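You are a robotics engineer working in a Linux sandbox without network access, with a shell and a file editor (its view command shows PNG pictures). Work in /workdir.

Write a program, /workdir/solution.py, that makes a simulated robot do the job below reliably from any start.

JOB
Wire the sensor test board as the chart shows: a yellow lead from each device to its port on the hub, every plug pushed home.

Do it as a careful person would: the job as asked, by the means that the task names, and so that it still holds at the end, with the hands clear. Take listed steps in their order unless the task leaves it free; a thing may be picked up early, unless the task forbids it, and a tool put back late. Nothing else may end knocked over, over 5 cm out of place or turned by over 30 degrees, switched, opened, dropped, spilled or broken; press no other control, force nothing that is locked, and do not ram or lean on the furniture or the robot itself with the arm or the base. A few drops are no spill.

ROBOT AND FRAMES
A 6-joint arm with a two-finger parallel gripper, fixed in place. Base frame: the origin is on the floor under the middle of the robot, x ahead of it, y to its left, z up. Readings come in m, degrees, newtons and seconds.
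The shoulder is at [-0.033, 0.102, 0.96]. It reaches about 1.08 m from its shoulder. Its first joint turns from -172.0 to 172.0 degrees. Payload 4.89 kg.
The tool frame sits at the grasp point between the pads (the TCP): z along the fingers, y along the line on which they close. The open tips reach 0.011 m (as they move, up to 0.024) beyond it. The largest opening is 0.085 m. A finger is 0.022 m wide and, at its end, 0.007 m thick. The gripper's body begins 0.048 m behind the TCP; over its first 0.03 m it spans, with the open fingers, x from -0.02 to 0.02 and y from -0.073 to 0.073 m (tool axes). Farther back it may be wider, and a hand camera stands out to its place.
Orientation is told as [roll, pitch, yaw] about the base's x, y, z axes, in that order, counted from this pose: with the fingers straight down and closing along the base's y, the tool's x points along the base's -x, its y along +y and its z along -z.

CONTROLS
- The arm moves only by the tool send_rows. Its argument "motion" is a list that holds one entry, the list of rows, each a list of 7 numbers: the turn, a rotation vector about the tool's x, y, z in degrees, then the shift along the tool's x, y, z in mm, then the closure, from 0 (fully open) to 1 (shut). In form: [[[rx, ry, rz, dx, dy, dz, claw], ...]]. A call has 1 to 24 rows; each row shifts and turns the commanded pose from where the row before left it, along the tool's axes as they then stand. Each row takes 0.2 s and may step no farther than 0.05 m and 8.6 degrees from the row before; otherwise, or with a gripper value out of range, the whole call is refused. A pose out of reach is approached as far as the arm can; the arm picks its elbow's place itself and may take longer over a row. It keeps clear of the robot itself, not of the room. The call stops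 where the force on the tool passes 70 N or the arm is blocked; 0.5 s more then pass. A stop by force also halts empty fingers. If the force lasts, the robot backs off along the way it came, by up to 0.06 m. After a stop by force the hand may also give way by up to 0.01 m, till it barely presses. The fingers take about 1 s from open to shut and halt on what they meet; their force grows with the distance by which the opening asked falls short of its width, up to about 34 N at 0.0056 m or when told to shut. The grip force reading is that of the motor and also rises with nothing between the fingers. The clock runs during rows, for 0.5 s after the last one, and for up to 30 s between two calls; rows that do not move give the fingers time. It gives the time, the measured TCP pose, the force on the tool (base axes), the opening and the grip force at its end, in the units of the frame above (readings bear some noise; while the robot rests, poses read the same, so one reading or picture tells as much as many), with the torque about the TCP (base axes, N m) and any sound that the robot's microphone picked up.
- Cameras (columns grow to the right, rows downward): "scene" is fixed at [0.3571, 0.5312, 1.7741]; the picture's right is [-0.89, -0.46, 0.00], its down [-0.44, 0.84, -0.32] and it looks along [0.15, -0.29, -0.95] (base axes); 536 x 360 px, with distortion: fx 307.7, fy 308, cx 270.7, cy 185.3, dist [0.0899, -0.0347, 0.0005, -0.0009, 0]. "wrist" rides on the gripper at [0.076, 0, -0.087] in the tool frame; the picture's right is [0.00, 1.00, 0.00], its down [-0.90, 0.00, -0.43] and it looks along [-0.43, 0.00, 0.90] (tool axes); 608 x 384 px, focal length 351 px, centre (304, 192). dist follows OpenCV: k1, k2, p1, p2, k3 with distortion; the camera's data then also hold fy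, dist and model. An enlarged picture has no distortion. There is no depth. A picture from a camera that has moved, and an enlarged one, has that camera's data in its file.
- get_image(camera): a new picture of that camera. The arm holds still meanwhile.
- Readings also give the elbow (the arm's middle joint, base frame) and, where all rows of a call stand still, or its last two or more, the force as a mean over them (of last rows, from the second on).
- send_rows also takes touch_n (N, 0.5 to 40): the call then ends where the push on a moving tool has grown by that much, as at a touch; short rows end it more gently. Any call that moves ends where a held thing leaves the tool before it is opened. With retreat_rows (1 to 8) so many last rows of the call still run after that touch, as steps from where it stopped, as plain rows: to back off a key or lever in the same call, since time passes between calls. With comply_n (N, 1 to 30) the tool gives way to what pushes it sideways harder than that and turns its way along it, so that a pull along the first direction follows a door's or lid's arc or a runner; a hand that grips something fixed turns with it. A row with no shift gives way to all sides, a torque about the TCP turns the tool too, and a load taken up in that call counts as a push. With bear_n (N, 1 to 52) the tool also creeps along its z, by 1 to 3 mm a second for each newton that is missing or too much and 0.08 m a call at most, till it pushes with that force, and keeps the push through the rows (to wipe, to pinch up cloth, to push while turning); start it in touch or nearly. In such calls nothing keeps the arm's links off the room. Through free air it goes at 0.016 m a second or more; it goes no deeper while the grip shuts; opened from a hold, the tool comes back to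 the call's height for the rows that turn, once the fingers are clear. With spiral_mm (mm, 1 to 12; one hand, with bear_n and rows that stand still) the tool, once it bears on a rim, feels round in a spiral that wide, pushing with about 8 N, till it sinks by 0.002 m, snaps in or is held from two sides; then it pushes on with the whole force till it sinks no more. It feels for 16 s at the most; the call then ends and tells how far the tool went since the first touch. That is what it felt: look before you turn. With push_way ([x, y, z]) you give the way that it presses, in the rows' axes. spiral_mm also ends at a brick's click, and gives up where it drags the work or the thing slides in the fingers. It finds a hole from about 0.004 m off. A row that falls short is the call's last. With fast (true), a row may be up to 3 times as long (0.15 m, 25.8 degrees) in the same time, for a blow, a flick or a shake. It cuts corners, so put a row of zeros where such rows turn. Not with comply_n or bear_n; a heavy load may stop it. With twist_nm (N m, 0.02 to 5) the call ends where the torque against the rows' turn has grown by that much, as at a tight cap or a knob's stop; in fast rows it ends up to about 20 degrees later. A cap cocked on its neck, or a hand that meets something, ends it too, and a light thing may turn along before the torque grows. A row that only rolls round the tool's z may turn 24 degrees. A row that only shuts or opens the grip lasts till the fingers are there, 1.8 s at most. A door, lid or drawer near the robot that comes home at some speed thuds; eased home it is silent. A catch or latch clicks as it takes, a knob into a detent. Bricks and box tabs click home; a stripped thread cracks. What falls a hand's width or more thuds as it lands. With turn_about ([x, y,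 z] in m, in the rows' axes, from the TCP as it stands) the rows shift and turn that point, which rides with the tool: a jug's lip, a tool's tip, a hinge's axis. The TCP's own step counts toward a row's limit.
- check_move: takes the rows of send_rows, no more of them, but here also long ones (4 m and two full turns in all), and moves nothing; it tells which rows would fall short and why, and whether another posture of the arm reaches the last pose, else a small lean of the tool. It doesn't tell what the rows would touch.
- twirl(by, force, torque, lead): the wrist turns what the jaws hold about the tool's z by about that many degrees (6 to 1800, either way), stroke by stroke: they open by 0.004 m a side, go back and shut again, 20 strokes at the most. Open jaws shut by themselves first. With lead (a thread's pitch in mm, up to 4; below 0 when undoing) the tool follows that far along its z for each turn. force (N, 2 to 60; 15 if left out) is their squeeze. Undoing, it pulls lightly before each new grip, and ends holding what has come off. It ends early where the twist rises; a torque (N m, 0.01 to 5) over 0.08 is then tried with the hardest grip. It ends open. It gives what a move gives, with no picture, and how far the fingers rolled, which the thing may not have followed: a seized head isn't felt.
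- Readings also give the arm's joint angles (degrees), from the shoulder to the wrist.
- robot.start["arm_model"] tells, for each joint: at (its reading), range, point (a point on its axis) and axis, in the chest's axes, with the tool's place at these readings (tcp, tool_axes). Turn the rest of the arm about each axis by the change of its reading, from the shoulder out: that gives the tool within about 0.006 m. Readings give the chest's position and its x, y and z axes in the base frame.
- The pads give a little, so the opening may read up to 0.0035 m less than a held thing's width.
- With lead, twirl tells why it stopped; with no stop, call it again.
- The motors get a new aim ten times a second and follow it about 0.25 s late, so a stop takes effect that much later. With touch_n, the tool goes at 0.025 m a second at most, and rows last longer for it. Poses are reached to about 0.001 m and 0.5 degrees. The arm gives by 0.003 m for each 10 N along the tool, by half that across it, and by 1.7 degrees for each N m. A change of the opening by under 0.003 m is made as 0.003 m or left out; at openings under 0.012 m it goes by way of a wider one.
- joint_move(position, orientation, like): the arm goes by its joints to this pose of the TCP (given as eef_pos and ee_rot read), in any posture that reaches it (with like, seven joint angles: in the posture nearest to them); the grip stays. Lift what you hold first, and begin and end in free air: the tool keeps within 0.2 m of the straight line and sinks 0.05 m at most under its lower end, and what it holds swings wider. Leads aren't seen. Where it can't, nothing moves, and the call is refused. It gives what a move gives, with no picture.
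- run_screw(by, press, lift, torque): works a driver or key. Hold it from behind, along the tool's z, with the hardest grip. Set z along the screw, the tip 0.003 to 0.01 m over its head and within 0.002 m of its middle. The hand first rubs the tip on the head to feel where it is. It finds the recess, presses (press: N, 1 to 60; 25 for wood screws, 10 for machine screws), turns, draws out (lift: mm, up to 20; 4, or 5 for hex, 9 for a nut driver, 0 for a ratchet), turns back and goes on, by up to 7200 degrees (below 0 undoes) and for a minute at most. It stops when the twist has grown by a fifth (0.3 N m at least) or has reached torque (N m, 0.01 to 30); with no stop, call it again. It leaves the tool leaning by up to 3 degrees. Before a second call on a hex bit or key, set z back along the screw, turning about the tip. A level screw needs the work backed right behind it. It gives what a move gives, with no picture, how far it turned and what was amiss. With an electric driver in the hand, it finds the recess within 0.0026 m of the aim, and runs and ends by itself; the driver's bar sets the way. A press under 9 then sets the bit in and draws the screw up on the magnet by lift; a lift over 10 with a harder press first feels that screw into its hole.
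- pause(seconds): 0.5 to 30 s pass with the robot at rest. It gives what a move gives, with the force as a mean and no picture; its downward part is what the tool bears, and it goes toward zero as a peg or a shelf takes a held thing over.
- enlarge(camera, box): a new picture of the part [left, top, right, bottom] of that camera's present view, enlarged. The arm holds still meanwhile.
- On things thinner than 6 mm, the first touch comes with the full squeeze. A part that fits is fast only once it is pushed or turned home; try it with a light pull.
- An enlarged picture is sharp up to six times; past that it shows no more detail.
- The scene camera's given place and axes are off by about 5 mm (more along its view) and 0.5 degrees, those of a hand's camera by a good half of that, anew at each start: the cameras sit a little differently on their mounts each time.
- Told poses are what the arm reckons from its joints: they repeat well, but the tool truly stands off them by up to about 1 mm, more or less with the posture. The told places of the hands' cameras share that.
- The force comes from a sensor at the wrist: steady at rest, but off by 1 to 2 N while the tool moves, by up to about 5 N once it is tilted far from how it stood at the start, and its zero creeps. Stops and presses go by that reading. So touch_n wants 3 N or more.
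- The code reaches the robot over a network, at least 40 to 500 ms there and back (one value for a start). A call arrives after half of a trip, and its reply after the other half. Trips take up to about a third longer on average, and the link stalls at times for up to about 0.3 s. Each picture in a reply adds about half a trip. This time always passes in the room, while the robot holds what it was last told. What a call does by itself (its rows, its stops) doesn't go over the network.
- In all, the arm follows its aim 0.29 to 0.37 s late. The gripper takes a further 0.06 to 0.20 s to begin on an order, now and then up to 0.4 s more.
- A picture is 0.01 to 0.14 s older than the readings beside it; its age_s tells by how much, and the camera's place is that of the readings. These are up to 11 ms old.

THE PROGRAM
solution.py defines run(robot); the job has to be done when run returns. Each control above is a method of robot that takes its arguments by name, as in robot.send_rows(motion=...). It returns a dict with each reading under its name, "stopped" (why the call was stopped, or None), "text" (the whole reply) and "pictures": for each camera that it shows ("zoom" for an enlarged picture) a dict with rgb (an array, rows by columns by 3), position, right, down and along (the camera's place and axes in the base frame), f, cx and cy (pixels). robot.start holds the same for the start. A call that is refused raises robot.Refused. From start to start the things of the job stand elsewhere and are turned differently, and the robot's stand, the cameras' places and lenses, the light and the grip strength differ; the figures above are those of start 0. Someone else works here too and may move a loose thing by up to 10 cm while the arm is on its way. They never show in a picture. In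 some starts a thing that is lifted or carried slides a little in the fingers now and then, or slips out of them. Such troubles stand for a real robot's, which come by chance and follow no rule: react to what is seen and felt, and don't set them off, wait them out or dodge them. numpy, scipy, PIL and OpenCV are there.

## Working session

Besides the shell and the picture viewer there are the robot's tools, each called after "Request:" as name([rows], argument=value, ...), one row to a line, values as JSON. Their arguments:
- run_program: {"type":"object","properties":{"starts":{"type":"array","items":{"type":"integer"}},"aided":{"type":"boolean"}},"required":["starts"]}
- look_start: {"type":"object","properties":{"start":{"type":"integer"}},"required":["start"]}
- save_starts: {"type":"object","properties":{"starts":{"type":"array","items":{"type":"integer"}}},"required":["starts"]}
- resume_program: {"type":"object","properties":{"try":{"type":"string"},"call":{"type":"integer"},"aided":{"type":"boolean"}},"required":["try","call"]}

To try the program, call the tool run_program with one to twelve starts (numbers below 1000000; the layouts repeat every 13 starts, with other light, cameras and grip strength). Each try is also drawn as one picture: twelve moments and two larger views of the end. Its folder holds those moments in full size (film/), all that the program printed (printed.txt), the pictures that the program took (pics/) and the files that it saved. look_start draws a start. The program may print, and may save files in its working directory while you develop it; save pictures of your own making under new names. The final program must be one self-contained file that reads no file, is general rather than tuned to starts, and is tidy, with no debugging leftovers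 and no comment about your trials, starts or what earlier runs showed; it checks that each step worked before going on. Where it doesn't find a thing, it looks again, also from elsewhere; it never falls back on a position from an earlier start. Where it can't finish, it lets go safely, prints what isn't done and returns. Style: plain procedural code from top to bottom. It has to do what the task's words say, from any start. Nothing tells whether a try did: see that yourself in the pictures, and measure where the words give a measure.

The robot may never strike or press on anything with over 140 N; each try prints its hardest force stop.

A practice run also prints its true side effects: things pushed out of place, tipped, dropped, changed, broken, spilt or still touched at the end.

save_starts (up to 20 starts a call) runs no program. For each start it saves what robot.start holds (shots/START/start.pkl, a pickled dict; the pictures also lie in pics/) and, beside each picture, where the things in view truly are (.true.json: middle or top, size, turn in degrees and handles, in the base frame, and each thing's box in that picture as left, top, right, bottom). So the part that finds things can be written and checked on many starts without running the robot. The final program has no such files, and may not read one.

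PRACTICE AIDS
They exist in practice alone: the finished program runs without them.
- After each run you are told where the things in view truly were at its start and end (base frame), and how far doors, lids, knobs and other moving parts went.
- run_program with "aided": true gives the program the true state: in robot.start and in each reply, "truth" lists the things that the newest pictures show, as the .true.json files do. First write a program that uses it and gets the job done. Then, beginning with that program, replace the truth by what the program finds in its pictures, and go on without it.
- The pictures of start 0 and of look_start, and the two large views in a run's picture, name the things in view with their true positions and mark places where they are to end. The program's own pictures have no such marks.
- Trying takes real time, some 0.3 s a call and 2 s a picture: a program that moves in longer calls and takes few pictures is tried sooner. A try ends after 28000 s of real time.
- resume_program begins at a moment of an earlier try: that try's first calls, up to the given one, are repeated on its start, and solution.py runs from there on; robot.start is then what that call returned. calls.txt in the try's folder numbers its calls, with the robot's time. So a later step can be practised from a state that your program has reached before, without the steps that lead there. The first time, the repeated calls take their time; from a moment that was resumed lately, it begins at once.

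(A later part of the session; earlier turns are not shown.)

Request:
run_program(starts=[8004,8017,8030,8043,8001,8014,8027,8000,8013,8002,8009,8005], aided=true)

```text
start 8004: the program ran to its end; ended at 1284 s after 660 calls; force stops 1, the hardest at 78 N; side effects: none; picture: runs/045_start8004/film.png
truly, at the start (base frame, m): yellow lead middle [0.456, 0.632, 0.743]; yellow plug middle [0.475, 0.532, 0.747], turned 29.0 degrees; yellow plug middle [0.512, 0.547, 0.747], turned -167.0 degrees; yellow lead middle [0.619, 0.64, 0.744]; yellow plug middle [0.565, 0.553, 0.747], turned 23.0 degrees; yellow plug middle [0.603, 0.54, 0.747], turned -113.0 degrees; yellow lead middle [0.656, 0.612, 0.744]; yellow plug middle [0.646, 0.51, 0.747], turned -175.0 degrees; yellow plug middle [0.686, 0.515, 0.747], turned -175.0 degrees; yellow lead middle [0.734, 0.661, 0.743]; yellow plug middle [0.738, 0.559, 0.747], turned 20.0 degrees; yellow plug middle [0.777, 0.568, 0.747], turned -175.0 degrees; yellow lead middle [0.481, -0.106, 0.743]; yellow plug middle [0.434, -0.016, 0.747], turned 25.0 degrees; yellow plug middle [0.472, -0.004, 0.747], turned 72.0 degrees; yellow lead middle [0.538, -0.083, 0.743]
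truly, at the end (base frame, m): yellow lead middle [0.652, 0.295, 0.83]; yellow plug middle [0.645, 0.215, 0.792], turned -149.0 degrees; yellow plug middle [0.577, 0.327, 0.793], turned -82.0 degrees; yellow lead middle [0.572, 0.338, 0.816]; yellow plug middle [0.577, 0.238, 0.792], turned -73.0 degrees; yellow plug middle [0.645, 0.395, 0.792], turned 115.0 degrees; yellow lead middle [0.594, 0.354, 0.819]; yellow plug middle [0.645, 0.305, 0.792], turned -54.0 degrees; yellow plug middle [0.533, 0.326, 0.792], turned -105.0 degrees; yellow lead middle [0.506, 0.345, 0.801]; yellow plug middle [0.533, 0.282, 0.792], turned -120.0 degrees; yellow plug middle [0.465, 0.37, 0.792], turned -152.0 degrees; yellow lead middle [0.615, 0.19, 0.82]; yellow plug middle [0.645, 0.125, 0.792], turned 173.0 degrees; yellow plug middle [0.533, 0.238, 0.792], turned -73.0 degrees; yellow lead middle [0.487, 0.174, 0.815]

start 8017: the program ran to its end; ended at 1297 s after 688 calls; force stops 0; side effects: none; picture: runs/045_start8017/film.png
truly, at the start (base frame, m): yellow lead middle [0.456, 0.632, 0.743]; yellow plug middle [0.475, 0.532, 0.747], turned 29.0 degrees; yellow plug middle [0.512, 0.547, 0.747], turned -167.0 degrees; yellow lead middle [0.619, 0.64, 0.744]; yellow plug middle [0.565, 0.553, 0.747], turned 23.0 degrees; yellow plug middle [0.603, 0.54, 0.747], turned -113.0 degrees; yellow lead middle [0.656, 0.612, 0.744]; yellow plug middle [0.646, 0.51, 0.747], turned -175.0 degrees; yellow plug middle [0.686, 0.515, 0.747], turned -175.0 degrees; yellow lead middle [0.734, 0.661, 0.743]; yellow plug middle [0.738, 0.559, 0.747], turned 20.0 degrees; yellow plug middle [0.777, 0.568, 0.747], turned -175.0 degrees; yellow lead middle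 [0.481, -0.106, 0.743]; yellow plug middle [0.434, -0.016, 0.747], turned 25.0 degrees; yellow plug middle [0.472, -0.004, 0.747], turned 72.0 degrees; yellow lead middle [0.538, -0.083, 0.743]
truly, at the end (base frame, m): yellow lead middle [0.651, 0.293, 0.829]; yellow plug middle [0.645, 0.215, 0.792], turned -145.0 degrees; yellow plug middle [0.577, 0.326, 0.792], turned -80.0 degrees; yellow lead middle [0.572, 0.329, 0.809]; yellow plug middle [0.577, 0.238, 0.792], turned -78.0 degrees; yellow plug middle [0.645, 0.395, 0.792], turned 105.0 degrees; yellow lead middle [0.591, 0.346, 0.807]; yellow plug middle [0.644, 0.305, 0.793], turned -54.0 degrees; yellow plug middle [0.533, 0.326, 0.792], turned -104.0 degrees; yellow lead middle [0.501, 0.339, 0.795]; yellow plug middle [0.533, 0.282, 0.792], turned -127.0 degrees; yellow plug middle [0.465, 0.37, 0.792], turned -164.0 degrees; yellow lead middle [0.558, 0.188, 0.828]; yellow plug middle [0.465, 0.15, 0.792], turned 97.0 degrees; yellow plug middle [0.577, 0.282, 0.792], turned -97.0 degrees; yellow lead middle [0.613, 0.189, 0.815]

start 8030: the program ran to its end; ended at 1568 s after 789 calls; force stops 0; side effects: none; picture: runs/045_start8030/film.png
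truly, at the start (base frame, m): yellow lead middle [0.456, 0.632, 0.743]; yellow plug middle [0.475, 0.532, 0.747], turned 29.0 degrees; yellow plug middle [0.512, 0.547, 0.747], turned -167.0 degrees; yellow lead middle [0.619, 0.64, 0.744]; yellow plug middle [0.565, 0.553, 0.747], turned 23.0 degrees; yellow plug middle [0.603, 0.54, 0.747], turned -113.0 degrees; yellow lead middle [0.656, 0.612, 0.744]; yellow plug middle [0.646, 0.51, 0.747], turned -175.0 degrees; yellow plug middle [0.686, 0.515, 0.747], turned -175.0 degrees; yellow lead middle [0.734, 0.661, 0.743]; yellow plug middle [0.738, 0.559, 0.747], turned 20.0 degrees; yellow plug middle [0.777, 0.568, 0.747], turned -175.0 degrees; yellow lead middle [0.481, -0.106, 0.743]; yellow plug middle [0.434, -0.016, 0.747], turned 25.0 degrees; yellow plug middle [0.472, -0.004, 0.747], turned 72.0 degrees; yellow lead middle [0.538, -0.083, 0.743]
truly, at the end (base frame, m): yellow lead middle [0.644, 0.275, 0.821]; yellow plug middle [0.645, 0.215, 0.792], turned -114.0 degrees; yellow plug middle [0.577, 0.326, 0.792], turned -80.0 degrees; yellow lead middle [0.572, 0.327, 0.808]; yellow plug middle [0.577, 0.238, 0.792], turned -52.0 degrees; yellow plug middle [0.645, 0.396, 0.793], turned 147.0 degrees; yellow lead middle [0.611, 0.304, 0.816]; yellow plug middle [0.533, 0.326, 0.792], turned -105.0 degrees; yellow lead middle [0.504, 0.352, 0.797]; yellow plug middle [0.533, 0.282, 0.792], turned -128.0 degrees; yellow plug middle [0.465, 0.371, 0.793], turned -166.0 degrees; yellow lead middle [0.555, 0.148, 0.826]; yellow plug middle [0.533, 0.238, 0.792], turned -84.0 degrees; yellow plug middle [0.645, 0.125, 0.792], turned 110.0 degrees; yellow lead middle [0.499, 0.239, 0.812]; yellow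 plug middle [0.577, 0.282, 0.792], turned -92.0 degrees
GATE: the plug was missed
CLAMP: the plug is no longer where it was seen

start 8043: the program ran to its end; ended at 1585 s after 778 calls; force stops 0; side effects: none; picture: runs/045_start8043/film.png
truly, at the start (base frame, m): yellow lead middle [0.456, 0.632, 0.743]; yellow plug middle [0.475, 0.532, 0.747], turned 29.0 degrees; yellow plug middle [0.512, 0.547, 0.747], turned -167.0 degrees; yellow lead middle [0.619, 0.64, 0.744]; yellow plug middle [0.565, 0.553, 0.747], turned 23.0 degrees; yellow plug middle [0.603, 0.54, 0.747], turned -113.0 degrees; yellow lead middle [0.656, 0.612, 0.744]; yellow plug middle [0.646, 0.51, 0.747], turned -175.0 degrees; yellow plug middle [0.686, 0.515, 0.747], turned -175.0 degrees; yellow lead middle [0.734, 0.661, 0.743]; yellow plug middle [0.738, 0.559, 0.747], turned 20.0 degrees; yellow plug middle [0.777, 0.568, 0.747], turned -175.0 degrees; yellow lead middle [0.481, -0.106, 0.743]; yellow plug middle [0.434, -0.016, 0.747], turned 25.0 degrees; yellow plug middle [0.472, -0.004, 0.747], turned 72.0 degrees; yellow lead middle [0.538, -0.083, 0.743]
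truly, at the end (base frame, m): yellow lead middle [0.63, 0.26, 0.816]; yellow plug middle [0.645, 0.215, 0.792], turned -112.0 degrees; yellow plug middle [0.577, 0.326, 0.792], turned -83.0 degrees; yellow lead middle [0.571, 0.328, 0.811]; yellow plug middle [0.577, 0.238, 0.792], turned -52.0 degrees; yellow plug middle [0.645, 0.395, 0.792], turned 118.0 degrees; yellow lead middle [0.598, 0.356, 0.818]; yellow plug middle [0.645, 0.305, 0.792], turned -53.0 degrees; yellow plug middle [0.533, 0.326, 0.792], turned -104.0 degrees; yellow lead middle [0.505, 0.34, 0.801]; yellow plug middle [0.533, 0.282, 0.792], turned -126.0 degrees; yellow plug middle [0.465, 0.37, 0.792], turned -164.0 degrees; yellow lead middle [0.56, 0.185, 0.828]; yellow plug middle [0.465, 0.15, 0.792], turned 27.0 degrees; yellow plug middle [0.577, 0.283, 0.792], turned -97.0 degrees; yellow lead middle [0.613, 0.188, 0.816]
The plug in socket GATE has come out

start 8001: the program ran to its end; ended at 1346 s after 695 calls; force stops 0; side effects: none; picture: runs/045_start8001/film.png
truly, at the start (base frame, m): yellow lead middle [0.512, 0.56, 0.743]; yellow plug middle [0.464, 0.47, 0.747], turned -9.0 degrees; yellow plug middle [0.502, 0.459, 0.747], turned 151.0 degrees; yellow lead middle [0.59, 0.62, 0.744]; yellow plug middle [0.553, 0.517, 0.747], turned 162.0 degrees; yellow plug middle [0.59, 0.527, 0.747], turned -179.0 degrees; yellow lead middle [0.643, 0.613, 0.744]; yellow plug middle [0.646, 0.513, 0.747], turned 14.0 degrees; yellow plug middle [0.683, 0.518, 0.747], turned 15.0 degrees; yellow lead middle [0.773, 0.571, 0.743]; yellow plug middle [0.729, 0.48, 0.747], turned -8.0 degrees; yellow plug middle [0.767, 0.47, 0.747], turned 157.0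 degrees; yellow lead middle [0.527, -0.163, 0.743]; yellow plug middle [0.516, -0.061, 0.747], turned 3.0 degrees; yellow plug middle [0.556, -0.065, 0.747], turned 161.0 degrees; yellow lead middle [0.637, -0.132, 0.743]
truly, at the end (base frame, m): yellow lead middle [0.65, 0.242, 0.82]; yellow plug middle [0.645, 0.165, 0.792], turned -73.0 degrees; yellow plug middle [0.577, 0.276, 0.792], turned -99.0 degrees; yellow lead middle [0.637, 0.268, 0.831]; yellow plug middle [0.645, 0.345, 0.792], turned 122.0 degrees; yellow plug middle [0.577, 0.188, 0.792], turned -56.0 degrees; yellow lead middle [0.612, 0.304, 0.833]; yellow plug middle [0.645, 0.255, 0.792], turned -70.0 degrees; yellow plug middle [0.533, 0.276, 0.792], turned -102.0 degrees; yellow lead middle [0.516, 0.31, 0.799]; yellow plug middle [0.533, 0.232, 0.792], turned -113.0 degrees; yellow plug middle [0.466, 0.32, 0.793], turned -142.0 degrees; yellow lead middle [0.5, 0.129, 0.814]; yellow plug middle [0.533, 0.144, 0.792], turned -77.0 degrees; yellow plug middle [0.464, 0.211, 0.793], turned -79.0 degrees; yellow lead middle [0.556, 0.103, 0.841]

start 8014: the program ran to its end; ended at 2891 s after 1236 calls; force stops 0; side effects: none; picture: runs/045_start8014/film.png
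truly, at the start (base frame, m): yellow lead middle [0.512, 0.56, 0.743]; yellow plug middle [0.464, 0.47, 0.747], turned -9.0 degrees; yellow plug middle [0.502, 0.459, 0.747], turned 151.0 degrees; yellow lead middle [0.59, 0.62, 0.744]; yellow plug middle [0.553, 0.517, 0.747], turned 162.0 degrees; yellow plug middle [0.59, 0.527, 0.747], turned -179.0 degrees; yellow lead middle [0.643, 0.613, 0.744]; yellow plug middle [0.646, 0.513, 0.747], turned 14.0 degrees; yellow plug middle [0.683, 0.518, 0.747], turned 15.0 degrees; yellow lead middle [0.773, 0.571, 0.743]; yellow plug middle [0.729, 0.48, 0.747], turned -8.0 degrees; yellow plug middle [0.767, 0.47, 0.747], turned 157.0 degrees; yellow lead middle [0.527, -0.163, 0.743]; yellow plug middle [0.516, -0.061, 0.747], turned 3.0 degrees; yellow plug middle [0.556, -0.065, 0.747], turned 161.0 degrees; yellow lead middle [0.637, -0.132, 0.743]
truly, at the end (base frame, m): yellow lead middle [0.646, 0.24, 0.824]; yellow plug middle [0.645, 0.165, 0.792], turned -131.0 degrees; yellow plug middle [0.577, 0.276, 0.792], turned -101.0 degrees; yellow lead middle [0.59, 0.297, 0.796]; yellow plug middle [0.533, 0.276, 0.792], turned -106.0 degrees; yellow plug middle [0.645, 0.255, 0.792], turned 99.0 degrees; yellow lead middle [0.533, 0.301, 0.803]; yellow plug middle [0.465, 0.32, 0.792], turned 35.0 degrees; yellow plug middle [0.532, 0.233, 0.793], turned 107.0 degrees; yellow lead middle [0.569, 0.294, 0.834]; yellow plug middle [0.644, 0.345, 0.793], turned 110.0 degrees; yellow plug middle [0.576, 0.189, 0.792], turned 163.0 degrees; yellow lead middle [0.51, 0.129, 0.821]; yellow plug middle [0.533, 0.144, 0.792], turned -79.0 degrees; yellow plug middle [0.465, 0.21, 0.792], turned -89.0 degrees;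 yellow lead middle [0.553, 0.101, 0.818]
CLAMP: the plug is no longer where it was seen
AIR: the lead is caught
AIR: the plug cannot be brought to its socket as it is held
The plug in socket NEST A has come out
NEST A: the lead is caught
The plug in socket 2 has come out
NEST A: the plug is not where it was put
NEST A: the lead's free plug was not found
NEST A: the lead is caught
The plug in socket CLAMP has come out
CLAMP: the plug is no longer where it was seen

start 8027: the program ran to its end; ended at 2204 s after 991 calls; force stops 0; side effects: none; picture: runs/045_start8027/film.png
truly, at the start (base frame, m): yellow lead middle [0.512, 0.56, 0.743]; yellow plug middle [0.464, 0.47, 0.747], turned -9.0 degrees; yellow plug middle [0.502, 0.459, 0.747], turned 151.0 degrees; yellow lead middle [0.59, 0.62, 0.744]; yellow plug middle [0.553, 0.517, 0.747], turned 162.0 degrees; yellow plug middle [0.59, 0.527, 0.747], turned -179.0 degrees; yellow lead middle [0.643, 0.613, 0.744]; yellow plug middle [0.646, 0.513, 0.747], turned 14.0 degrees; yellow plug middle [0.683, 0.518, 0.747], turned 15.0 degrees; yellow lead middle [0.773, 0.571, 0.743]; yellow plug middle [0.729, 0.48, 0.747], turned -8.0 degrees; yellow plug middle [0.767, 0.47, 0.747], turned 157.0 degrees; yellow lead middle [0.527, -0.163, 0.743]; yellow plug middle [0.516, -0.061, 0.747], turned 3.0 degrees; yellow plug middle [0.556, -0.065, 0.747], turned 161.0 degrees; yellow lead middle [0.637, -0.132, 0.743]
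truly, at the end (base frame, m): yellow lead middle [0.595, 0.216, 0.813]; yellow plug middle [0.577, 0.276, 0.792], turned 62.0 degrees; yellow plug middle [0.645, 0.165, 0.792], turned 140.0 degrees; yellow lead middle [0.606, 0.288, 0.795]; yellow plug middle [0.533, 0.276, 0.792], turned -106.0 degrees; yellow plug middle [0.645, 0.255, 0.792], turned 146.0 degrees; yellow lead middle [0.64, 0.267, 0.827]; yellow plug middle [0.645, 0.345, 0.792], turned 59.0 degrees; yellow plug middle [0.577, 0.188, 0.793], turned -69.0 degrees; yellow lead middle [0.515, 0.309, 0.806]; yellow plug middle [0.533, 0.232, 0.792], turned -122.0 degrees; yellow plug middle [0.465, 0.32, 0.792], turned -87.0 degrees; yellow lead middle [0.505, 0.129, 0.822]; yellow plug middle [0.533, 0.144, 0.792], turned -81.0 degrees; yellow plug middle [0.465, 0.21, 0.792], turned -82.0 degrees; yellow lead middle [0.555, 0.097, 0.826]
The plug in socket 1 has come out
BELT: the plug cannot be gripped where it lies
BELT: the lead's free plug was not found

start 8000: the program ran to its end; ended at 1486 s after 765 calls; force stops 0; side effects: none; picture: runs/045_start8000/film.png
truly, at the start (base frame, m): yellow lead middle [0.529, 0.626, 0.743]; yellow plug middle [0.493, 0.531, 0.747], turned -2.0 degrees; yellow plug middle [0.533, 0.525, 0.747], turned 162.0 degrees; yellow lead middle [0.617, 0.649, 0.743]; yellow plug middle [0.597, 0.546, 0.747], turned 21.0 degrees; yellow plug middle [0.626, 0.554, 0.747], turned 26.0 degrees; yellow lead middle [0.7, 0.598, 0.743]; yellow plug middle [0.688, 0.498, 0.747], turned 84.0 degrees; yellow plug middle [0.727, 0.499, 0.747], turned 158.0 degrees; yellow lead middle [0.792, 0.586, 0.743]; yellow plug middle [0.827,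 0.491, 0.747], turned 38.0 degrees; yellow plug middle [0.861, 0.512, 0.747], turned -158.0 degrees; yellow lead middle [0.625, -0.099, 0.744]; yellow plug middle [0.553, -0.028, 0.747], turned 36.0 degrees; yellow plug middle [0.585, -0.004, 0.747], turned -1.0 degrees; yellow lead middle [0.653, -0.081, 0.744]
truly, at the end (base frame, m): yellow lead middle [0.661, 0.27, 0.814]; yellow plug middle [0.627, 0.327, 0.793], turned 36.0 degrees; yellow plug middle [0.695, 0.215, 0.792], turned 21.0 degrees; yellow lead middle [0.639, 0.356, 0.804]; yellow plug middle [0.583, 0.326, 0.792], turned -48.0 degrees; yellow plug middle [0.695, 0.305, 0.792], turned 16.0 degrees; yellow lead middle [0.618, 0.339, 0.807]; yellow plug middle [0.627, 0.238, 0.792], turned -40.0 degrees; yellow plug middle [0.695, 0.396, 0.793], turned 129.0 degrees; yellow lead middle [0.563, 0.353, 0.806]; yellow plug middle [0.583, 0.283, 0.792], turned -117.0 degrees; yellow plug middle [0.515, 0.37, 0.792], turned -161.0 degrees; yellow lead middle [0.559, 0.183, 0.815]; yellow plug middle [0.583, 0.194, 0.792], turned -79.0 degrees; yellow plug middle [0.515, 0.26, 0.792], turned -73.0 degrees; yellow lead middle [0.558, 0.22, 0.831]
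BELT: the lead's free plug was not found

start 8013: the program ran to its end; ended at 1187 s after 678 calls; force stops 0; side effects: none; picture: runs/045_start8013/film.png
truly, at the start (base frame, m): yellow lead middle [0.529, 0.626, 0.743]; yellow plug middle [0.493, 0.531, 0.747], turned -2.0 degrees; yellow plug middle [0.533, 0.525, 0.747], turned 162.0 degrees; yellow lead middle [0.617, 0.649, 0.743]; yellow plug middle [0.597, 0.546, 0.747], turned 21.0 degrees; yellow plug middle [0.626, 0.554, 0.747], turned 26.0 degrees; yellow lead middle [0.7, 0.598, 0.743]; yellow plug middle [0.688, 0.498, 0.747], turned 84.0 degrees; yellow plug middle [0.727, 0.499, 0.747], turned 158.0 degrees; yellow lead middle [0.792, 0.586, 0.743]; yellow plug middle [0.827, 0.491, 0.747], turned 38.0 degrees; yellow plug middle [0.861, 0.512, 0.747], turned -158.0 degrees; yellow lead middle [0.625, -0.099, 0.744]; yellow plug middle [0.553, -0.028, 0.747], turned 36.0 degrees; yellow plug middle [0.585, -0.004, 0.747], turned -1.0 degrees; yellow lead middle [0.653, -0.081, 0.744]
truly, at the end (base frame, m): yellow lead middle [0.691, 0.285, 0.813]; yellow plug middle [0.695, 0.215, 0.792], turned -139.0 degrees; yellow plug middle [0.627, 0.326, 0.792], turned -72.0 degrees; yellow lead middle [0.651, 0.358, 0.81]; yellow plug middle [0.583, 0.326, 0.792], turned -54.0 degrees; yellow plug middle [0.695, 0.305, 0.792], turned -40.0 degrees; yellow lead middle [0.619, 0.331, 0.813]; yellow plug middle [0.627, 0.238, 0.792], turned -39.0 degrees; yellow plug middle [0.695, 0.395, 0.792], turned 101.0 degrees; yellow lead middle [0.527, 0.311, 0.796]; yellow plug middle [0.583, 0.282, 0.792], turned -127.0 degrees; yellow plug middle [0.515, 0.37, 0.792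], turned 162.0 degrees; yellow lead middle [0.552, 0.18, 0.817]; yellow plug middle [0.583, 0.194, 0.792], turned -78.0 degrees; yellow plug middle [0.515, 0.26, 0.793], turned -104.0 degrees; yellow lead middle [0.606, 0.193, 0.81]

start 8002: the program ran to its end; ended at 1272 s after 693 calls; force stops 0; side effects: none; picture: runs/045_start8002/film.png
truly, at the start (base frame, m): yellow lead middle [0.453, 0.705, 0.743]; yellow plug middle [0.421, 0.609, 0.747], turned -1.0 degrees; yellow plug middle [0.46, 0.604, 0.747], turned 163.0 degrees; yellow lead middle [0.581, 0.694, 0.745]; yellow plug middle [0.52, 0.611, 0.747], turned 154.0 degrees; yellow plug middle [0.557, 0.596, 0.747], turned 162.0 degrees; yellow lead middle [0.608, 0.643, 0.743]; yellow plug middle [0.6, 0.542, 0.747], turned 16.0 degrees; yellow plug middle [0.639, 0.546, 0.747], turned 176.0 degrees; yellow lead middle [0.741, 0.687, 0.743]; yellow plug middle [0.687, 0.601, 0.747], turned -14.0 degrees; yellow plug middle [0.725, 0.587, 0.747], turned 150.0 degrees; yellow lead middle [0.437, -0.04, 0.743]; yellow plug middle [0.426, 0.062, 0.747], turned 3.0 degrees; yellow plug middle [0.466, 0.058, 0.747], turned 161.0 degrees; yellow lead middle [0.592, -0.082, 0.743]
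truly, at the end (base frame, m): yellow lead middle [0.571, 0.33, 0.835]; yellow plug middle [0.528, 0.376, 0.793], turned -76.0 degrees; yellow plug middle [0.595, 0.265, 0.792], turned -19.0 degrees; yellow lead middle [0.519, 0.391, 0.812]; yellow plug middle [0.527, 0.288, 0.792], turned -51.0 degrees; yellow plug middle [0.595, 0.445, 0.792], turned 111.0 degrees; yellow lead middle [0.545, 0.405, 0.818]; yellow plug middle [0.595, 0.355, 0.792], turned -70.0 degrees; yellow plug middle [0.483, 0.376, 0.792], turned -59.0 degrees; yellow lead middle [0.488, 0.403, 0.854]; yellow plug middle [0.483, 0.332, 0.792], turned -129.0 degrees; yellow plug middle [0.416, 0.42, 0.793], turned -83.0 degrees; yellow lead middle [0.562, 0.24, 0.821]; yellow plug middle [0.595, 0.175, 0.792], turned 176.0 degrees; yellow plug middle [0.483, 0.288, 0.792], turned -82.0 degrees; yellow lead middle [0.466, 0.233, 0.83]

start 8009: the program ran to its end; ended at 1179 s after 676 calls; force stops 0; side effects: none; picture: runs/045_start8009/film.png
truly, at the start (base frame, m): yellow lead middle [0.573, 0.546, 0.743]; yellow plug middle [0.592, 0.446, 0.747], turned 29.0 degrees; yellow plug middle [0.629, 0.461, 0.747], turned -167.0 degrees; yellow lead middle [0.684, 0.577, 0.743]; yellow plug middle [0.709, 0.479, 0.747], turned 32.0 degrees; yellow plug middle [0.745, 0.496, 0.747], turned -163.0 degrees; yellow lead middle [0.915, 0.49, 0.743]; yellow plug middle [0.914, 0.388, 0.747], turned 17.0 degrees; yellow plug middle [0.953, 0.396, 0.747], turned -178.0 degrees; yellow lead middle [0.812, 0.545, 0.743]; yellow plug middle [0.786, 0.447, 0.747], turned 3.0 degrees; yellow plug middle [0.826, 0.444, 0.747], turned 167.0 degrees; yellow lead middle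 [0.575, -0.136, 0.743]; yellow plug middle [0.606, -0.039, 0.747], turned -20.0 degrees; yellow plug middle [0.641, -0.058, 0.747], turned 138.0 degrees; yellow lead middle [0.78, -0.168, 0.745]
truly, at the end (base frame, m): yellow lead middle [0.746, 0.307, 0.812]; yellow plug middle [0.795, 0.255, 0.792], turned -64.0 degrees; yellow plug middle [0.683, 0.276, 0.792], turned -110.0 degrees; yellow lead middle [0.795, 0.248, 0.826]; yellow plug middle [0.728, 0.276, 0.793], turned -80.0 degrees; yellow plug middle [0.795, 0.166, 0.793], turned -48.0 degrees; yellow lead middle [0.664, 0.302, 0.805]; yellow plug middle [0.683, 0.232, 0.792], turned -122.0 degrees; yellow plug middle [0.616, 0.319, 0.792], turned -146.0 degrees; yellow lead middle [0.719, 0.287, 0.807]; yellow plug middle [0.727, 0.188, 0.792], turned -44.0 degrees; yellow lead middle [0.635, 0.127, 0.81]; yellow plug middle [0.615, 0.21, 0.792], turned 2.0 degrees; yellow plug middle [0.684, 0.144, 0.792], turned -72.0 degrees; yellow lead middle [0.646, 0.194, 0.818]; yellow plug middle [0.727, 0.233, 0.793], turned -98.0 degrees

start 8005: the program ran to its end; ended at 1362 s after 656 calls; force stops 0; side effects: none; picture: runs/045_start8005/film.png
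truly, at the start (base frame, m): yellow lead middle [0.447, 0.63, 0.743]; yellow plug middle [0.462, 0.53, 0.747], turned 28.0 degrees; yellow plug middle [0.499, 0.543, 0.747], turned -168.0 degrees; yellow lead middle [0.639, 0.656, 0.743]; yellow plug middle [0.594, 0.564, 0.747], turned -8.0 degrees; yellow plug middle [0.632, 0.554, 0.747], turned 156.0 degrees; yellow lead middle [0.783, 0.503, 0.743]; yellow plug middle [0.811, 0.405, 0.747], turned 38.0 degrees; yellow plug middle [0.847, 0.424, 0.747], turned -166.0 degrees; yellow lead middle [0.756, 0.635, 0.743]; yellow plug middle [0.781, 0.536, 0.747], turned 32.0 degrees; yellow plug middle [0.819, 0.555, 0.747], turned -164.0 degrees; yellow lead middle [0.559, -0.129, 0.743]; yellow plug middle [0.538, -0.029, 0.747], turned 9.0 degrees; yellow plug middle [0.578, -0.029, 0.747], turned 167.0 degrees; yellow lead middle [0.661, -0.072, 0.743]
truly, at the end (base frame, m): yellow lead middle [0.618, 0.273, 0.807]; yellow plug middle [0.694, 0.215, 0.793], turned -113.0 degrees; yellow plug middle [0.627, 0.326, 0.792], turned -71.0 degrees; yellow lead middle [0.64, 0.346, 0.798]; yellow plug middle [0.583, 0.326, 0.792], turned -108.0 degrees; yellow plug middle [0.695, 0.305, 0.793], turned 106.0 degrees; yellow lead middle [0.692, 0.304, 0.845]; yellow plug middle [0.695, 0.395, 0.792], turned 58.0 degrees; yellow plug middle [0.627, 0.238, 0.792], turned -45.0 degrees; yellow lead middle [0.557, 0.341, 0.8]; yellow plug middle [0.583, 0.282, 0.792], turned -140.0 degrees; yellow plug middle [0.516, 0.369, 0.793], turned -153.0 degrees; yellow lead middle [0.536, 0.177, 0.812]; yellow plug middle [0.515, 0.26, 0.792], turned -2.0 degrees; yellow plug middle [0.583, 0.194, 0.792], turned -72.0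 degrees; yellow lead middle [0.606, 0.147, 0.825]
```

```bash
cd /workdir; cp final_035.py solution.py; for s in 8004 8017 8030 8043 8001 8027 8000 8013 8002 8009 8005; do echo "--- $s"; grep -E "HEARD|TROUBLE|STOPPED|PUT DOWN|NOTE (hooked|drag|ducked)|SEATED|REPRESS|OVER.*False" runs/045_start$s/log.txt | cut -c1-150; done
```

```text
--- 8004
[508] HEARD pop
[663] HEARD pop
[808] HEARD pop
[921] PUT DOWN [ 0.08   0.26  -0.031] [ 0.43 -0.9   0.  ]
[994] HEARD pop
[1090] SEATED 14
[1110] UNSEATED 2  2.2
[1141] UNSEATED 1  0.0
[1173] UNSEATED NEST A  2.6
[1224] REPRESS 2 False  0.0604
[1248] REPRESS 1 False  0.0583
[1272] REPRESS NEST A False  0.0587
--- 8017
[286] HEARD thud
[332] STOPPED stopped in row 8: the force on the tool changed by as much as was aske [-3.2, -6.8, 2.6]
[556] HEARD pop
[696] HEARD pop
[838] HEARD pop
[949] PUT DOWN [ 0.08   0.26  -0.031] [ 0.77 -0.64  0.  ]
[1019] HEARD pop
[1115] SEATED 14
[1135] UNSEATED READY  0.1
[1164] UNSEATED 5  0.3
[1193] UNSEATED 2  0.0
[1197] STOPPED stopped in row 4: the force on the tool changed by as much as was aske [0.0, 1.3, 0.0]
[1197] NOTE hooked [0.021 0.022 0.04 ] [0.0, 1.3, 0.0] [-0.1, -0.01, 0.0] [-0.02 -0.09  0.  ]
[1243] REPRESS READY False  0.0588
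[1264] REPRESS 5 False  0.0598
[1286] REPRESS 2 False  0.058
--- 8030
[290] TROUBLE the plug was missed
[410] STOPPED stopped in row 9: the force on the tool changed by as much as was aske [-0.6, 0.3, 0.5]
[611] STOPPED stopped in row 9: the force on the tool changed by as much as was aske [0.1, 0.5, 0.9]
[710] HEARD pop
[873] HEARD pop
[925] TROUBLE the plug is no longer where it was seen
[1085] HEARD pop
[1190] PUT DOWN [ 0.08   0.26  -0.031] [ 0.77 -0.64  0.  ]
[1280] HEARD pop
[1382] SEATED 14
[1406] UNSEATED 3  4.8
[1439] UNSEATED NEST A  2.8
[1468] UNSEATED AIR  0.1
[1514] REPRESS 3 False  0.0555
[1537] REPRESS NEST A False  0.0563
[1557] REPRESS AIR False  0.0576
--- 8043
[387] STOPPED stopped in row 13: the force on the tool changed by as much as was ask [-2.2, 2.7, -1.3]
[387] NOTE hooked [-0.042  0.014  0.134] [-2.2, 2.7, -1.3] [-0.02, -0.4, -0.34] [-0.15 -0.32 -0.29]
[396] NOTE ducked [-0.52 -0.85  0.  ] 
[532] HEARD pop
[680] HEARD pop
[684] HEARD pop
[799] HEARD pop
[963] STOPPED stopped in row 9: the force on the tool changed by as much as was aske [-0.6, -1.4, 0.4]
[1013] PUT DOWN [-0.07   0.22  -0.031] [ 0. -1.  0.]
[1088] HEARD pop
[1203] PUT DOWN [ 0.08   0.26  -0.031] [ 0.77 -0.64  0.  ]
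[1276] HEARD pop
[1379] SEATED 14
[1400] UNSEATED READY  0.0
[1433] UNSEATED 6  0.1
[1464] UNSEATED 1  0.1
[1525] REPRESS READY False  0.0552
[1551] REPRESS 6 False  0.0598
[1574] REPRESS 1 False  0.0549
--- 8001
[536] HEARD pop
[678] HEARD pop
[784] PUT DOWN [-0.07   0.26  -0.031] [-0. -1.  0.]
[854] HEARD pop
[962] PUT DOWN [ 0.03   0.22  -0.031] [-0. -1.  0.]
[1030] HEARD pop
[1083] PUT DOWN [-0.116  0.244 -0.031] [0.37 0.93 0.  ]
[1161] SEATED 14
[1180] UNSEATED 6  0.0
[1209] UNSEATED AIR  0.0
[1240] UNSEATED GATE  0.2
[1287] REPRESS 6 False  0.0575
[1310] REPRESS AIR False  0.0579
[1335] REPRESS GATE False  0.0573
--- 8027
[505] STOPPED stopped in row 9: the force on the tool changed by as much as was aske [-0.3, 1.4, 3.1]
[552] HEARD pop
[560] STOPPED stopped in row 2: the held thing left the tool; the commanded pose is  [0.0, 0.2, -0.3]
[562] STOPPED stopped in row 4: the force on the tool changed by as much as was aske [0.4, 0.0, 0.9]
[596] STOPPED stopped in row 4: the held thing left the tool; the commanded pose is  [-0.6, 0.3, -0.2]
[604] HEARD pop
[610] STOPPED stopped in row 6: the force on the tool changed by as much as was aske [-0.2, 0.6, 0.6]
[690] HEARD pop
[792] NOTE drag 0.064 0.005 0 [ 0.023  0.027 -0.   ]
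[824] TROUBLE the plug cannot be gripped where it lies
[972] TROUBLE the lead's free plug was not found
[1006] HEARD pop
[1130] PUT DOWN [-0.115  0.264 -0.031] [0.17 0.99 0.  ]
[1287] HEARD pop
[1459] HEARD pop
[1632] HEARD pop
[1749] PUT DOWN [ 0.08   0.26  -0.031] [ 0.42 -0.91  0.  ]
[1846] HEARD pop
[1997] SEATED 14
[2018] UNSEATED NEST B  0.2
[2052] UNSEATED 2  0.5
[2085] UNSEATED GATE  0.1
[2141] REPRESS NEST B False  0.0574
[2166] REPRESS 2 False  0.0611
[2191] REPRESS GATE False  0.0574
--- 8000
[206] TROUBLE the lead's free plug was not found
[230] HEARD pop
[278] STOPPED stopped in row 8: the force on the tool changed by as much as was aske [0.7, 0.1, -2.7]
[278] NOTE hooked [0.022 0.067 0.053] [0.7, 0.1, -2.7] [0.04, -0.02, 0.0] [-0.01 -0.04  0.02]
[286] NOTE ducked [ 0.37 -0.93  0.  ] 
[723] HEARD pop
[885] HEARD pop
[1072] HEARD pop
[1228] HEARD pop
[1317] SEATED 14
[1335] UNSEATED 5  0.0
[1362] UNSEATED NEST A  0.9
[1390] UNSEATED CLAMP  -0.2
[1434] REPRESS 5 False  0.0575
[1455] REPRESS NEST A False  0.0572
[1476] REPRESS CLAMP False  0.057
--- 8013
[531] HEARD pop
[668] HEARD pop
[798] HEARD pop
[933] HEARD pop
[1025] SEATED 14
[1043] UNSEATED 6  0.5
[1070] UNSEATED 2  0.0
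[1096] UNSEATED 7  0.1
[1137] REPRESS 6 False  0.0587
[1157] REPRESS 2 False  0.0572
[1176] REPRESS 7 False  0.058
--- 8002
[152] PUT DOWN [-0.116  0.264 -0.031] [0.17 0.99 0.  ]
[516] HEARD pop
[651] HEARD pop
[750] PUT DOWN [-0.07   0.22  -0.031] [-0. -1.  0.]
[819] HEARD pop
[927] PUT DOWN [-0.02   0.22  -0.031] [-0. -1.  0.]
[996] HEARD pop
[1095] SEATED 14
[1115] UNSEATED AIR  0.2
[1145] UNSEATED 8  0.0
[1174] UNSEATED NEST A  0.2
[1218] REPRESS AIR False  0.0586
[1240] REPRESS 8 False  0.0579
[1262] REPRESS NEST A False  0.0563
--- 8009
[395] STOPPED out of reach [0.5, -0.9, -1.8]
[453] HEARD pop
[587] HEARD pop
[686] PUT DOWN [-0.07   0.26  -0.031] [ 0.42 -0.91  0.  ]
[751] HEARD pop
[827] STOPPED out of reach [-0.5, -0.7, 1.2]
[853] PUT DOWN [ 0.08   0.26  -0.031] [ 0.76 -0.65  0.  ]
[920] HEARD pop
[1016] SEATED 14
[1034] UNSEATED NEST A  0.7
[1061] STOPPED stopped in row 1: the held thing left the tool; the commanded pose is  [-2.0, -0.5, 0.7]
[1063] UNSEATED 2  2.4
[1090] UNSEATED 8  0.0
[1128] REPRESS NEST A False  0.059
[1149] REPRESS 2 False  0.058
[1169] REPRESS 8 False  0.0583
--- 8005
[357] PUT DOWN [-0.07   0.22  -0.031] [-0. -1.  0.]
[494] STOPPED out of reach [0.0, -2.1, -2.3]
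[496] STOPPED out of reach [-0.2, -1.5, -1.8]
[559] HEARD pop
[717] HEARD pop
[875] HEARD pop
[1039] HEARD pop
[1144] SEATED 14
[1166] UNSEATED 6  0.2
[1200] UNSEATED CLAMP  0.2
[1234] UNSEATED NEST B  0.1
[1300] REPRESS 6 False  0.0575
[1324] REPRESS CLAMP False  0.0569
[1348] REPRESS NEST B False  0.0576
```

```bash
cd /workdir && grep -n -i "force\|stop" runs/045_start8004/calls.txt | head -5; echo; awk -F'[][]' '$2>=600 && $2<=860' runs/045_start8043/log.txt | cut -c1-200
```

```text
[602] touch 1 [-0.7 -0.4  5. ] 
[604] stroke 22 8.5 snap
[604] pushed [-0.5 -0.3 -3.5] snap
[616] ===== CLAMP
[626] side -1.0 [(-9, -25, 0.93), (-13, -26, 0.93)]
[626] landing [-0.004 -0.227 -0.031]
[633] found [(-13, -26, -3, 107, 0, 0.95), (-9, -25, -3, 107, 0, 0.95)]
[633] grip slant 35 [-73.  55.  -0.] [-0.087 -0.251 -0.031] [-0.29  0.96 -0.  ]
[638] recheck (0.91, array([0.1, 0. , 0. ]))
[640] recheck (0.89, array([ 0.1, -0.4,  0. ]))
[644] closed 0.0139 25.8 [-2.9, 1.2, 0.3]
[659] insert CLAMP 0.17 [-30. -35.   0.]
[661] hold [0.9 0.  2. ] [-0.82  0.55  0.63]
[663] hole 0.56 [ 0.6 -0.2  0. ]
[668] touch 1 [-1.7  0.6  5.1] 
[670] stroke 22 7.2 snap
[670] pushed [-1.4  0.4 -2.1] snap
[678] regrip 0.0139 [-1.8, -1.9, 0.1]
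[680] HEARD pop
[680] pulled pop 
[680] insert 2 0.36 [-100.    0.    0.]
[684] HEARD pop
[684] hold [ 0.7  1.  -0.7] [-0.53  0.84  0.11]
[686] hole 0.96 [ 0.2 -0.4  0. ]
[691] touch 1 [-1.5  0.5  4.7] 
[694] stroke 22 5.1 snap
[694] pushed [-1.3  0.5 -0.4] snap
[708] side -1.0 [(-11, -20, 0.78)]
[720] found [(-11, -20, -3, -133, 26, 0.88)]
[727] found [(-11, -20, -3, -134, 27, 0.95)]
[727] grip slant 25 [63. 36. 17.] [-0.107 -0.2   -0.032] [-0.62 -0.64 -0.46]
[732] recheck (0.94, array([-0.4, -0.2, -0.2]))
[734] recheck (0.93, array([ 0.6, -0.1,  0.2]))
[737] closed 0.0139 26.0 [0.4, -1.7, -0.1]
[739] insert CLAMP 0.06 [ 60. -25.   0.]
[743] hold [0. 0. 0.] [-0.89  0.51  0.67]
[745] hole 0.89 [-0.2  0.2  0. ]
[750] touch 1 [-0.2 -0.2  5.1] 
[752] stroke 22 5.0 snap
[752] pushed [-0.7 -0.3  0.1] snap
[781] check [1, 'BELT', 8, 'GATE', 5, 'NEST B', 7, 'READY', 2, 'CLAMP'] [[9, 9, 9, 0, 9, 9, 9, 9, 9, 9], [9, 9, 9, 0, 9, 8, 9, 9, 9, 9], [9, 9, 9, 0, 8, 9, 9, 6, 9, 9]]
[781] ===== GATE
[781] landing [-0.013 -0.316 -0.031]
[797] regrip 0.0139 [-0.2, -7.7, 11.0]
[799] HEARD pop
[799] pulled pop 
[833] insert 8 0.35 [-90.   0.   0.]
[834] hold [ 2.2  6.  -2.9] [-0.66  0.82  0.14]
[837] hole 0.9 [ 0.2 -0.2  0. ]
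[841] NOTE probe 1 [-1.3  1.1  8.9] 
[845] NOTE probe 2 [-0.3  2.2 10.3] 
[848] NOTE probe 3 [ 0.2 -2.4 13.2] 
[851] NOTE probe 4 [ 3.2 -0.3 13.1] 
[855] NOTE probe 5 [-2.8 -0.1 13. ] 
[859] NOTE probe 6 [ 0.2  5.6 13.1] 
```

```bash
cd /workdir && awk -F'[][]' '$2>=450 && $2<=700' runs/045_start8027/log.txt | cut -c1-200
```

```text
[452] hold [ 0.3 -1.2 -4. ] [-0.99  0.63  0.5 ]
[455] hole 0.94 [0.6 0.  0. ]
[459] NOTE probe 1 [-0.9  0.8  9.5] 
[463] NOTE probe 2 [1.9 2.3 9.9] 
[467] NOTE probe 3 [-1.7 -2.5  9.1] 
[470] NOTE probe 4 [ 2.3 -1.8  9.7] 
[474] NOTE probe 5 [-1.7  2.   9.9] 
[478] NOTE probe 6 [3.6 4.4 9.6] 
[482] NOTE probe 7 [-3.9 -3.6  6.4] 
[484] stroke 22 5.2 
[484] pushed [-3.1 -2.6  1.2] NOSNAP
[487] insert NEST B 0.46 [150. -41.   0.]
[498] hold [-2.7 -0.6  2. ] [-1.05  0.68  0.39]
[501] hole 0.91 [-0.2 -0.2  0. ]
[505] STOPPED stopped in row 9: the force on the tool changed by as much as was aske [-0.3, 1.4, 3.1]
[510] NOTE swept 0.012 0.6
[514] NOTE probe 1 [-2.   0.2  9. ] 
[518] NOTE probe 2 [ 3.  -1.8  9.5] 
[522] NOTE probe 3 [-2.4  0.7  5.4] 
[525] stroke 22 3.1 
[525] pushed [-2.2  0.8  2.3] NOSNAP
[529] NOTE caught [-6.6  7.7]
[536] regrip 0.0067 [0.2, -0.3, -0.1]
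[540] NOTE short 28 2.9 snap
[540] SHOULDER snap 0.0558
[550] regrip 0.0137 [0.9, 1.0, 1.8]
[552] HEARD pop
[552] insert NEST B 0.61 [100.   0.   0.]
[556] hold [1.2 6.  0. ] [-0.81  0.43  0.05]
[558] hole 0.74 [ 0.  -0.6  0. ]
[560] STOPPED stopped in row 2: the held thing left the tool; the commanded pose is  [0.0, 0.2, -0.3]
[562] STOPPED stopped in row 4: the force on the tool changed by as much as was aske [0.4, 0.0, 0.9]
[566] NOTE swept 0.012 9.4
[569] NOTE probe 1 [-0.6 -0.6 18.7] 
[573] NOTE probe 2 [ 0.7 -2.6 19.3] 
[576] NOTE probe 3 [-0.6  2.6 19.2] 
[580] NOTE probe 4 [-2.1  0.  18.9] 
[583] NOTE probe 5 [ 2.6  0.2 18.7] 
[586] NOTE probe 6 [ 1.2 -5.3 19.4] 
[589] NOTE probe 7 [-0.7  5.  18.9] 
[589] NOTE length 8.7
[594] NOTE caught [-0.   0.5]
[596] STOPPED stopped in row 4: the held thing left the tool; the commanded pose is  [-0.6, 0.3, -0.2]
[596] insert NEST B 1.01 [-80.   0.   0.]
[604] HEARD pop
[604] hold [-0.4 -3.  -6. ] [-0.5   0.66  0.03]
[606] hole 0.87 [0. 0. 0.]
[610] STOPPED stopped in row 6: the force on the tool changed by as much as was aske [-0.2, 0.6, 0.6]
[615] NOTE swept 0.012 4.7
[619] NOTE probe 1 [-1.1 -0.6  8.9] 
[623] NOTE probe 2 [-0.3  3.1 13.7] 
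[626] NOTE probe 3 [ 0.6 -3.3 13.5] 
[629] NOTE probe 4 [ 2.3  0.5 13.5] 
[633] NOTE probe 5 [-2.1  0.   8.7] 
[637] NOTE probe 6 [-1.9  5.1 13.3] 
[640] NOTE probe 7 [ 1.2 -5.5 13.6] 
[640] NOTE length 3.1
[644] NOTE deepest [-2.4 -0.7  8.9]
[648] stroke 22 4.9 snap
[648] pushed [-1.5  0.1  4. ] snap
[676] check [1, 'BELT', 8, 'GATE', 5, 'NEST B'] [[0, 9, 9, 9, 9, 8], [0, 8, 9, 9, 9, 9], [0, 9, 9, 9, 8, 9]]
[676] ===== BELT
[676] landing [-0.004  0.315 -0.031]
[687] regrip 0.014 [-3.0, -0.5, 0.0]
[690] HEARD pop
[690] pulled pop 
```

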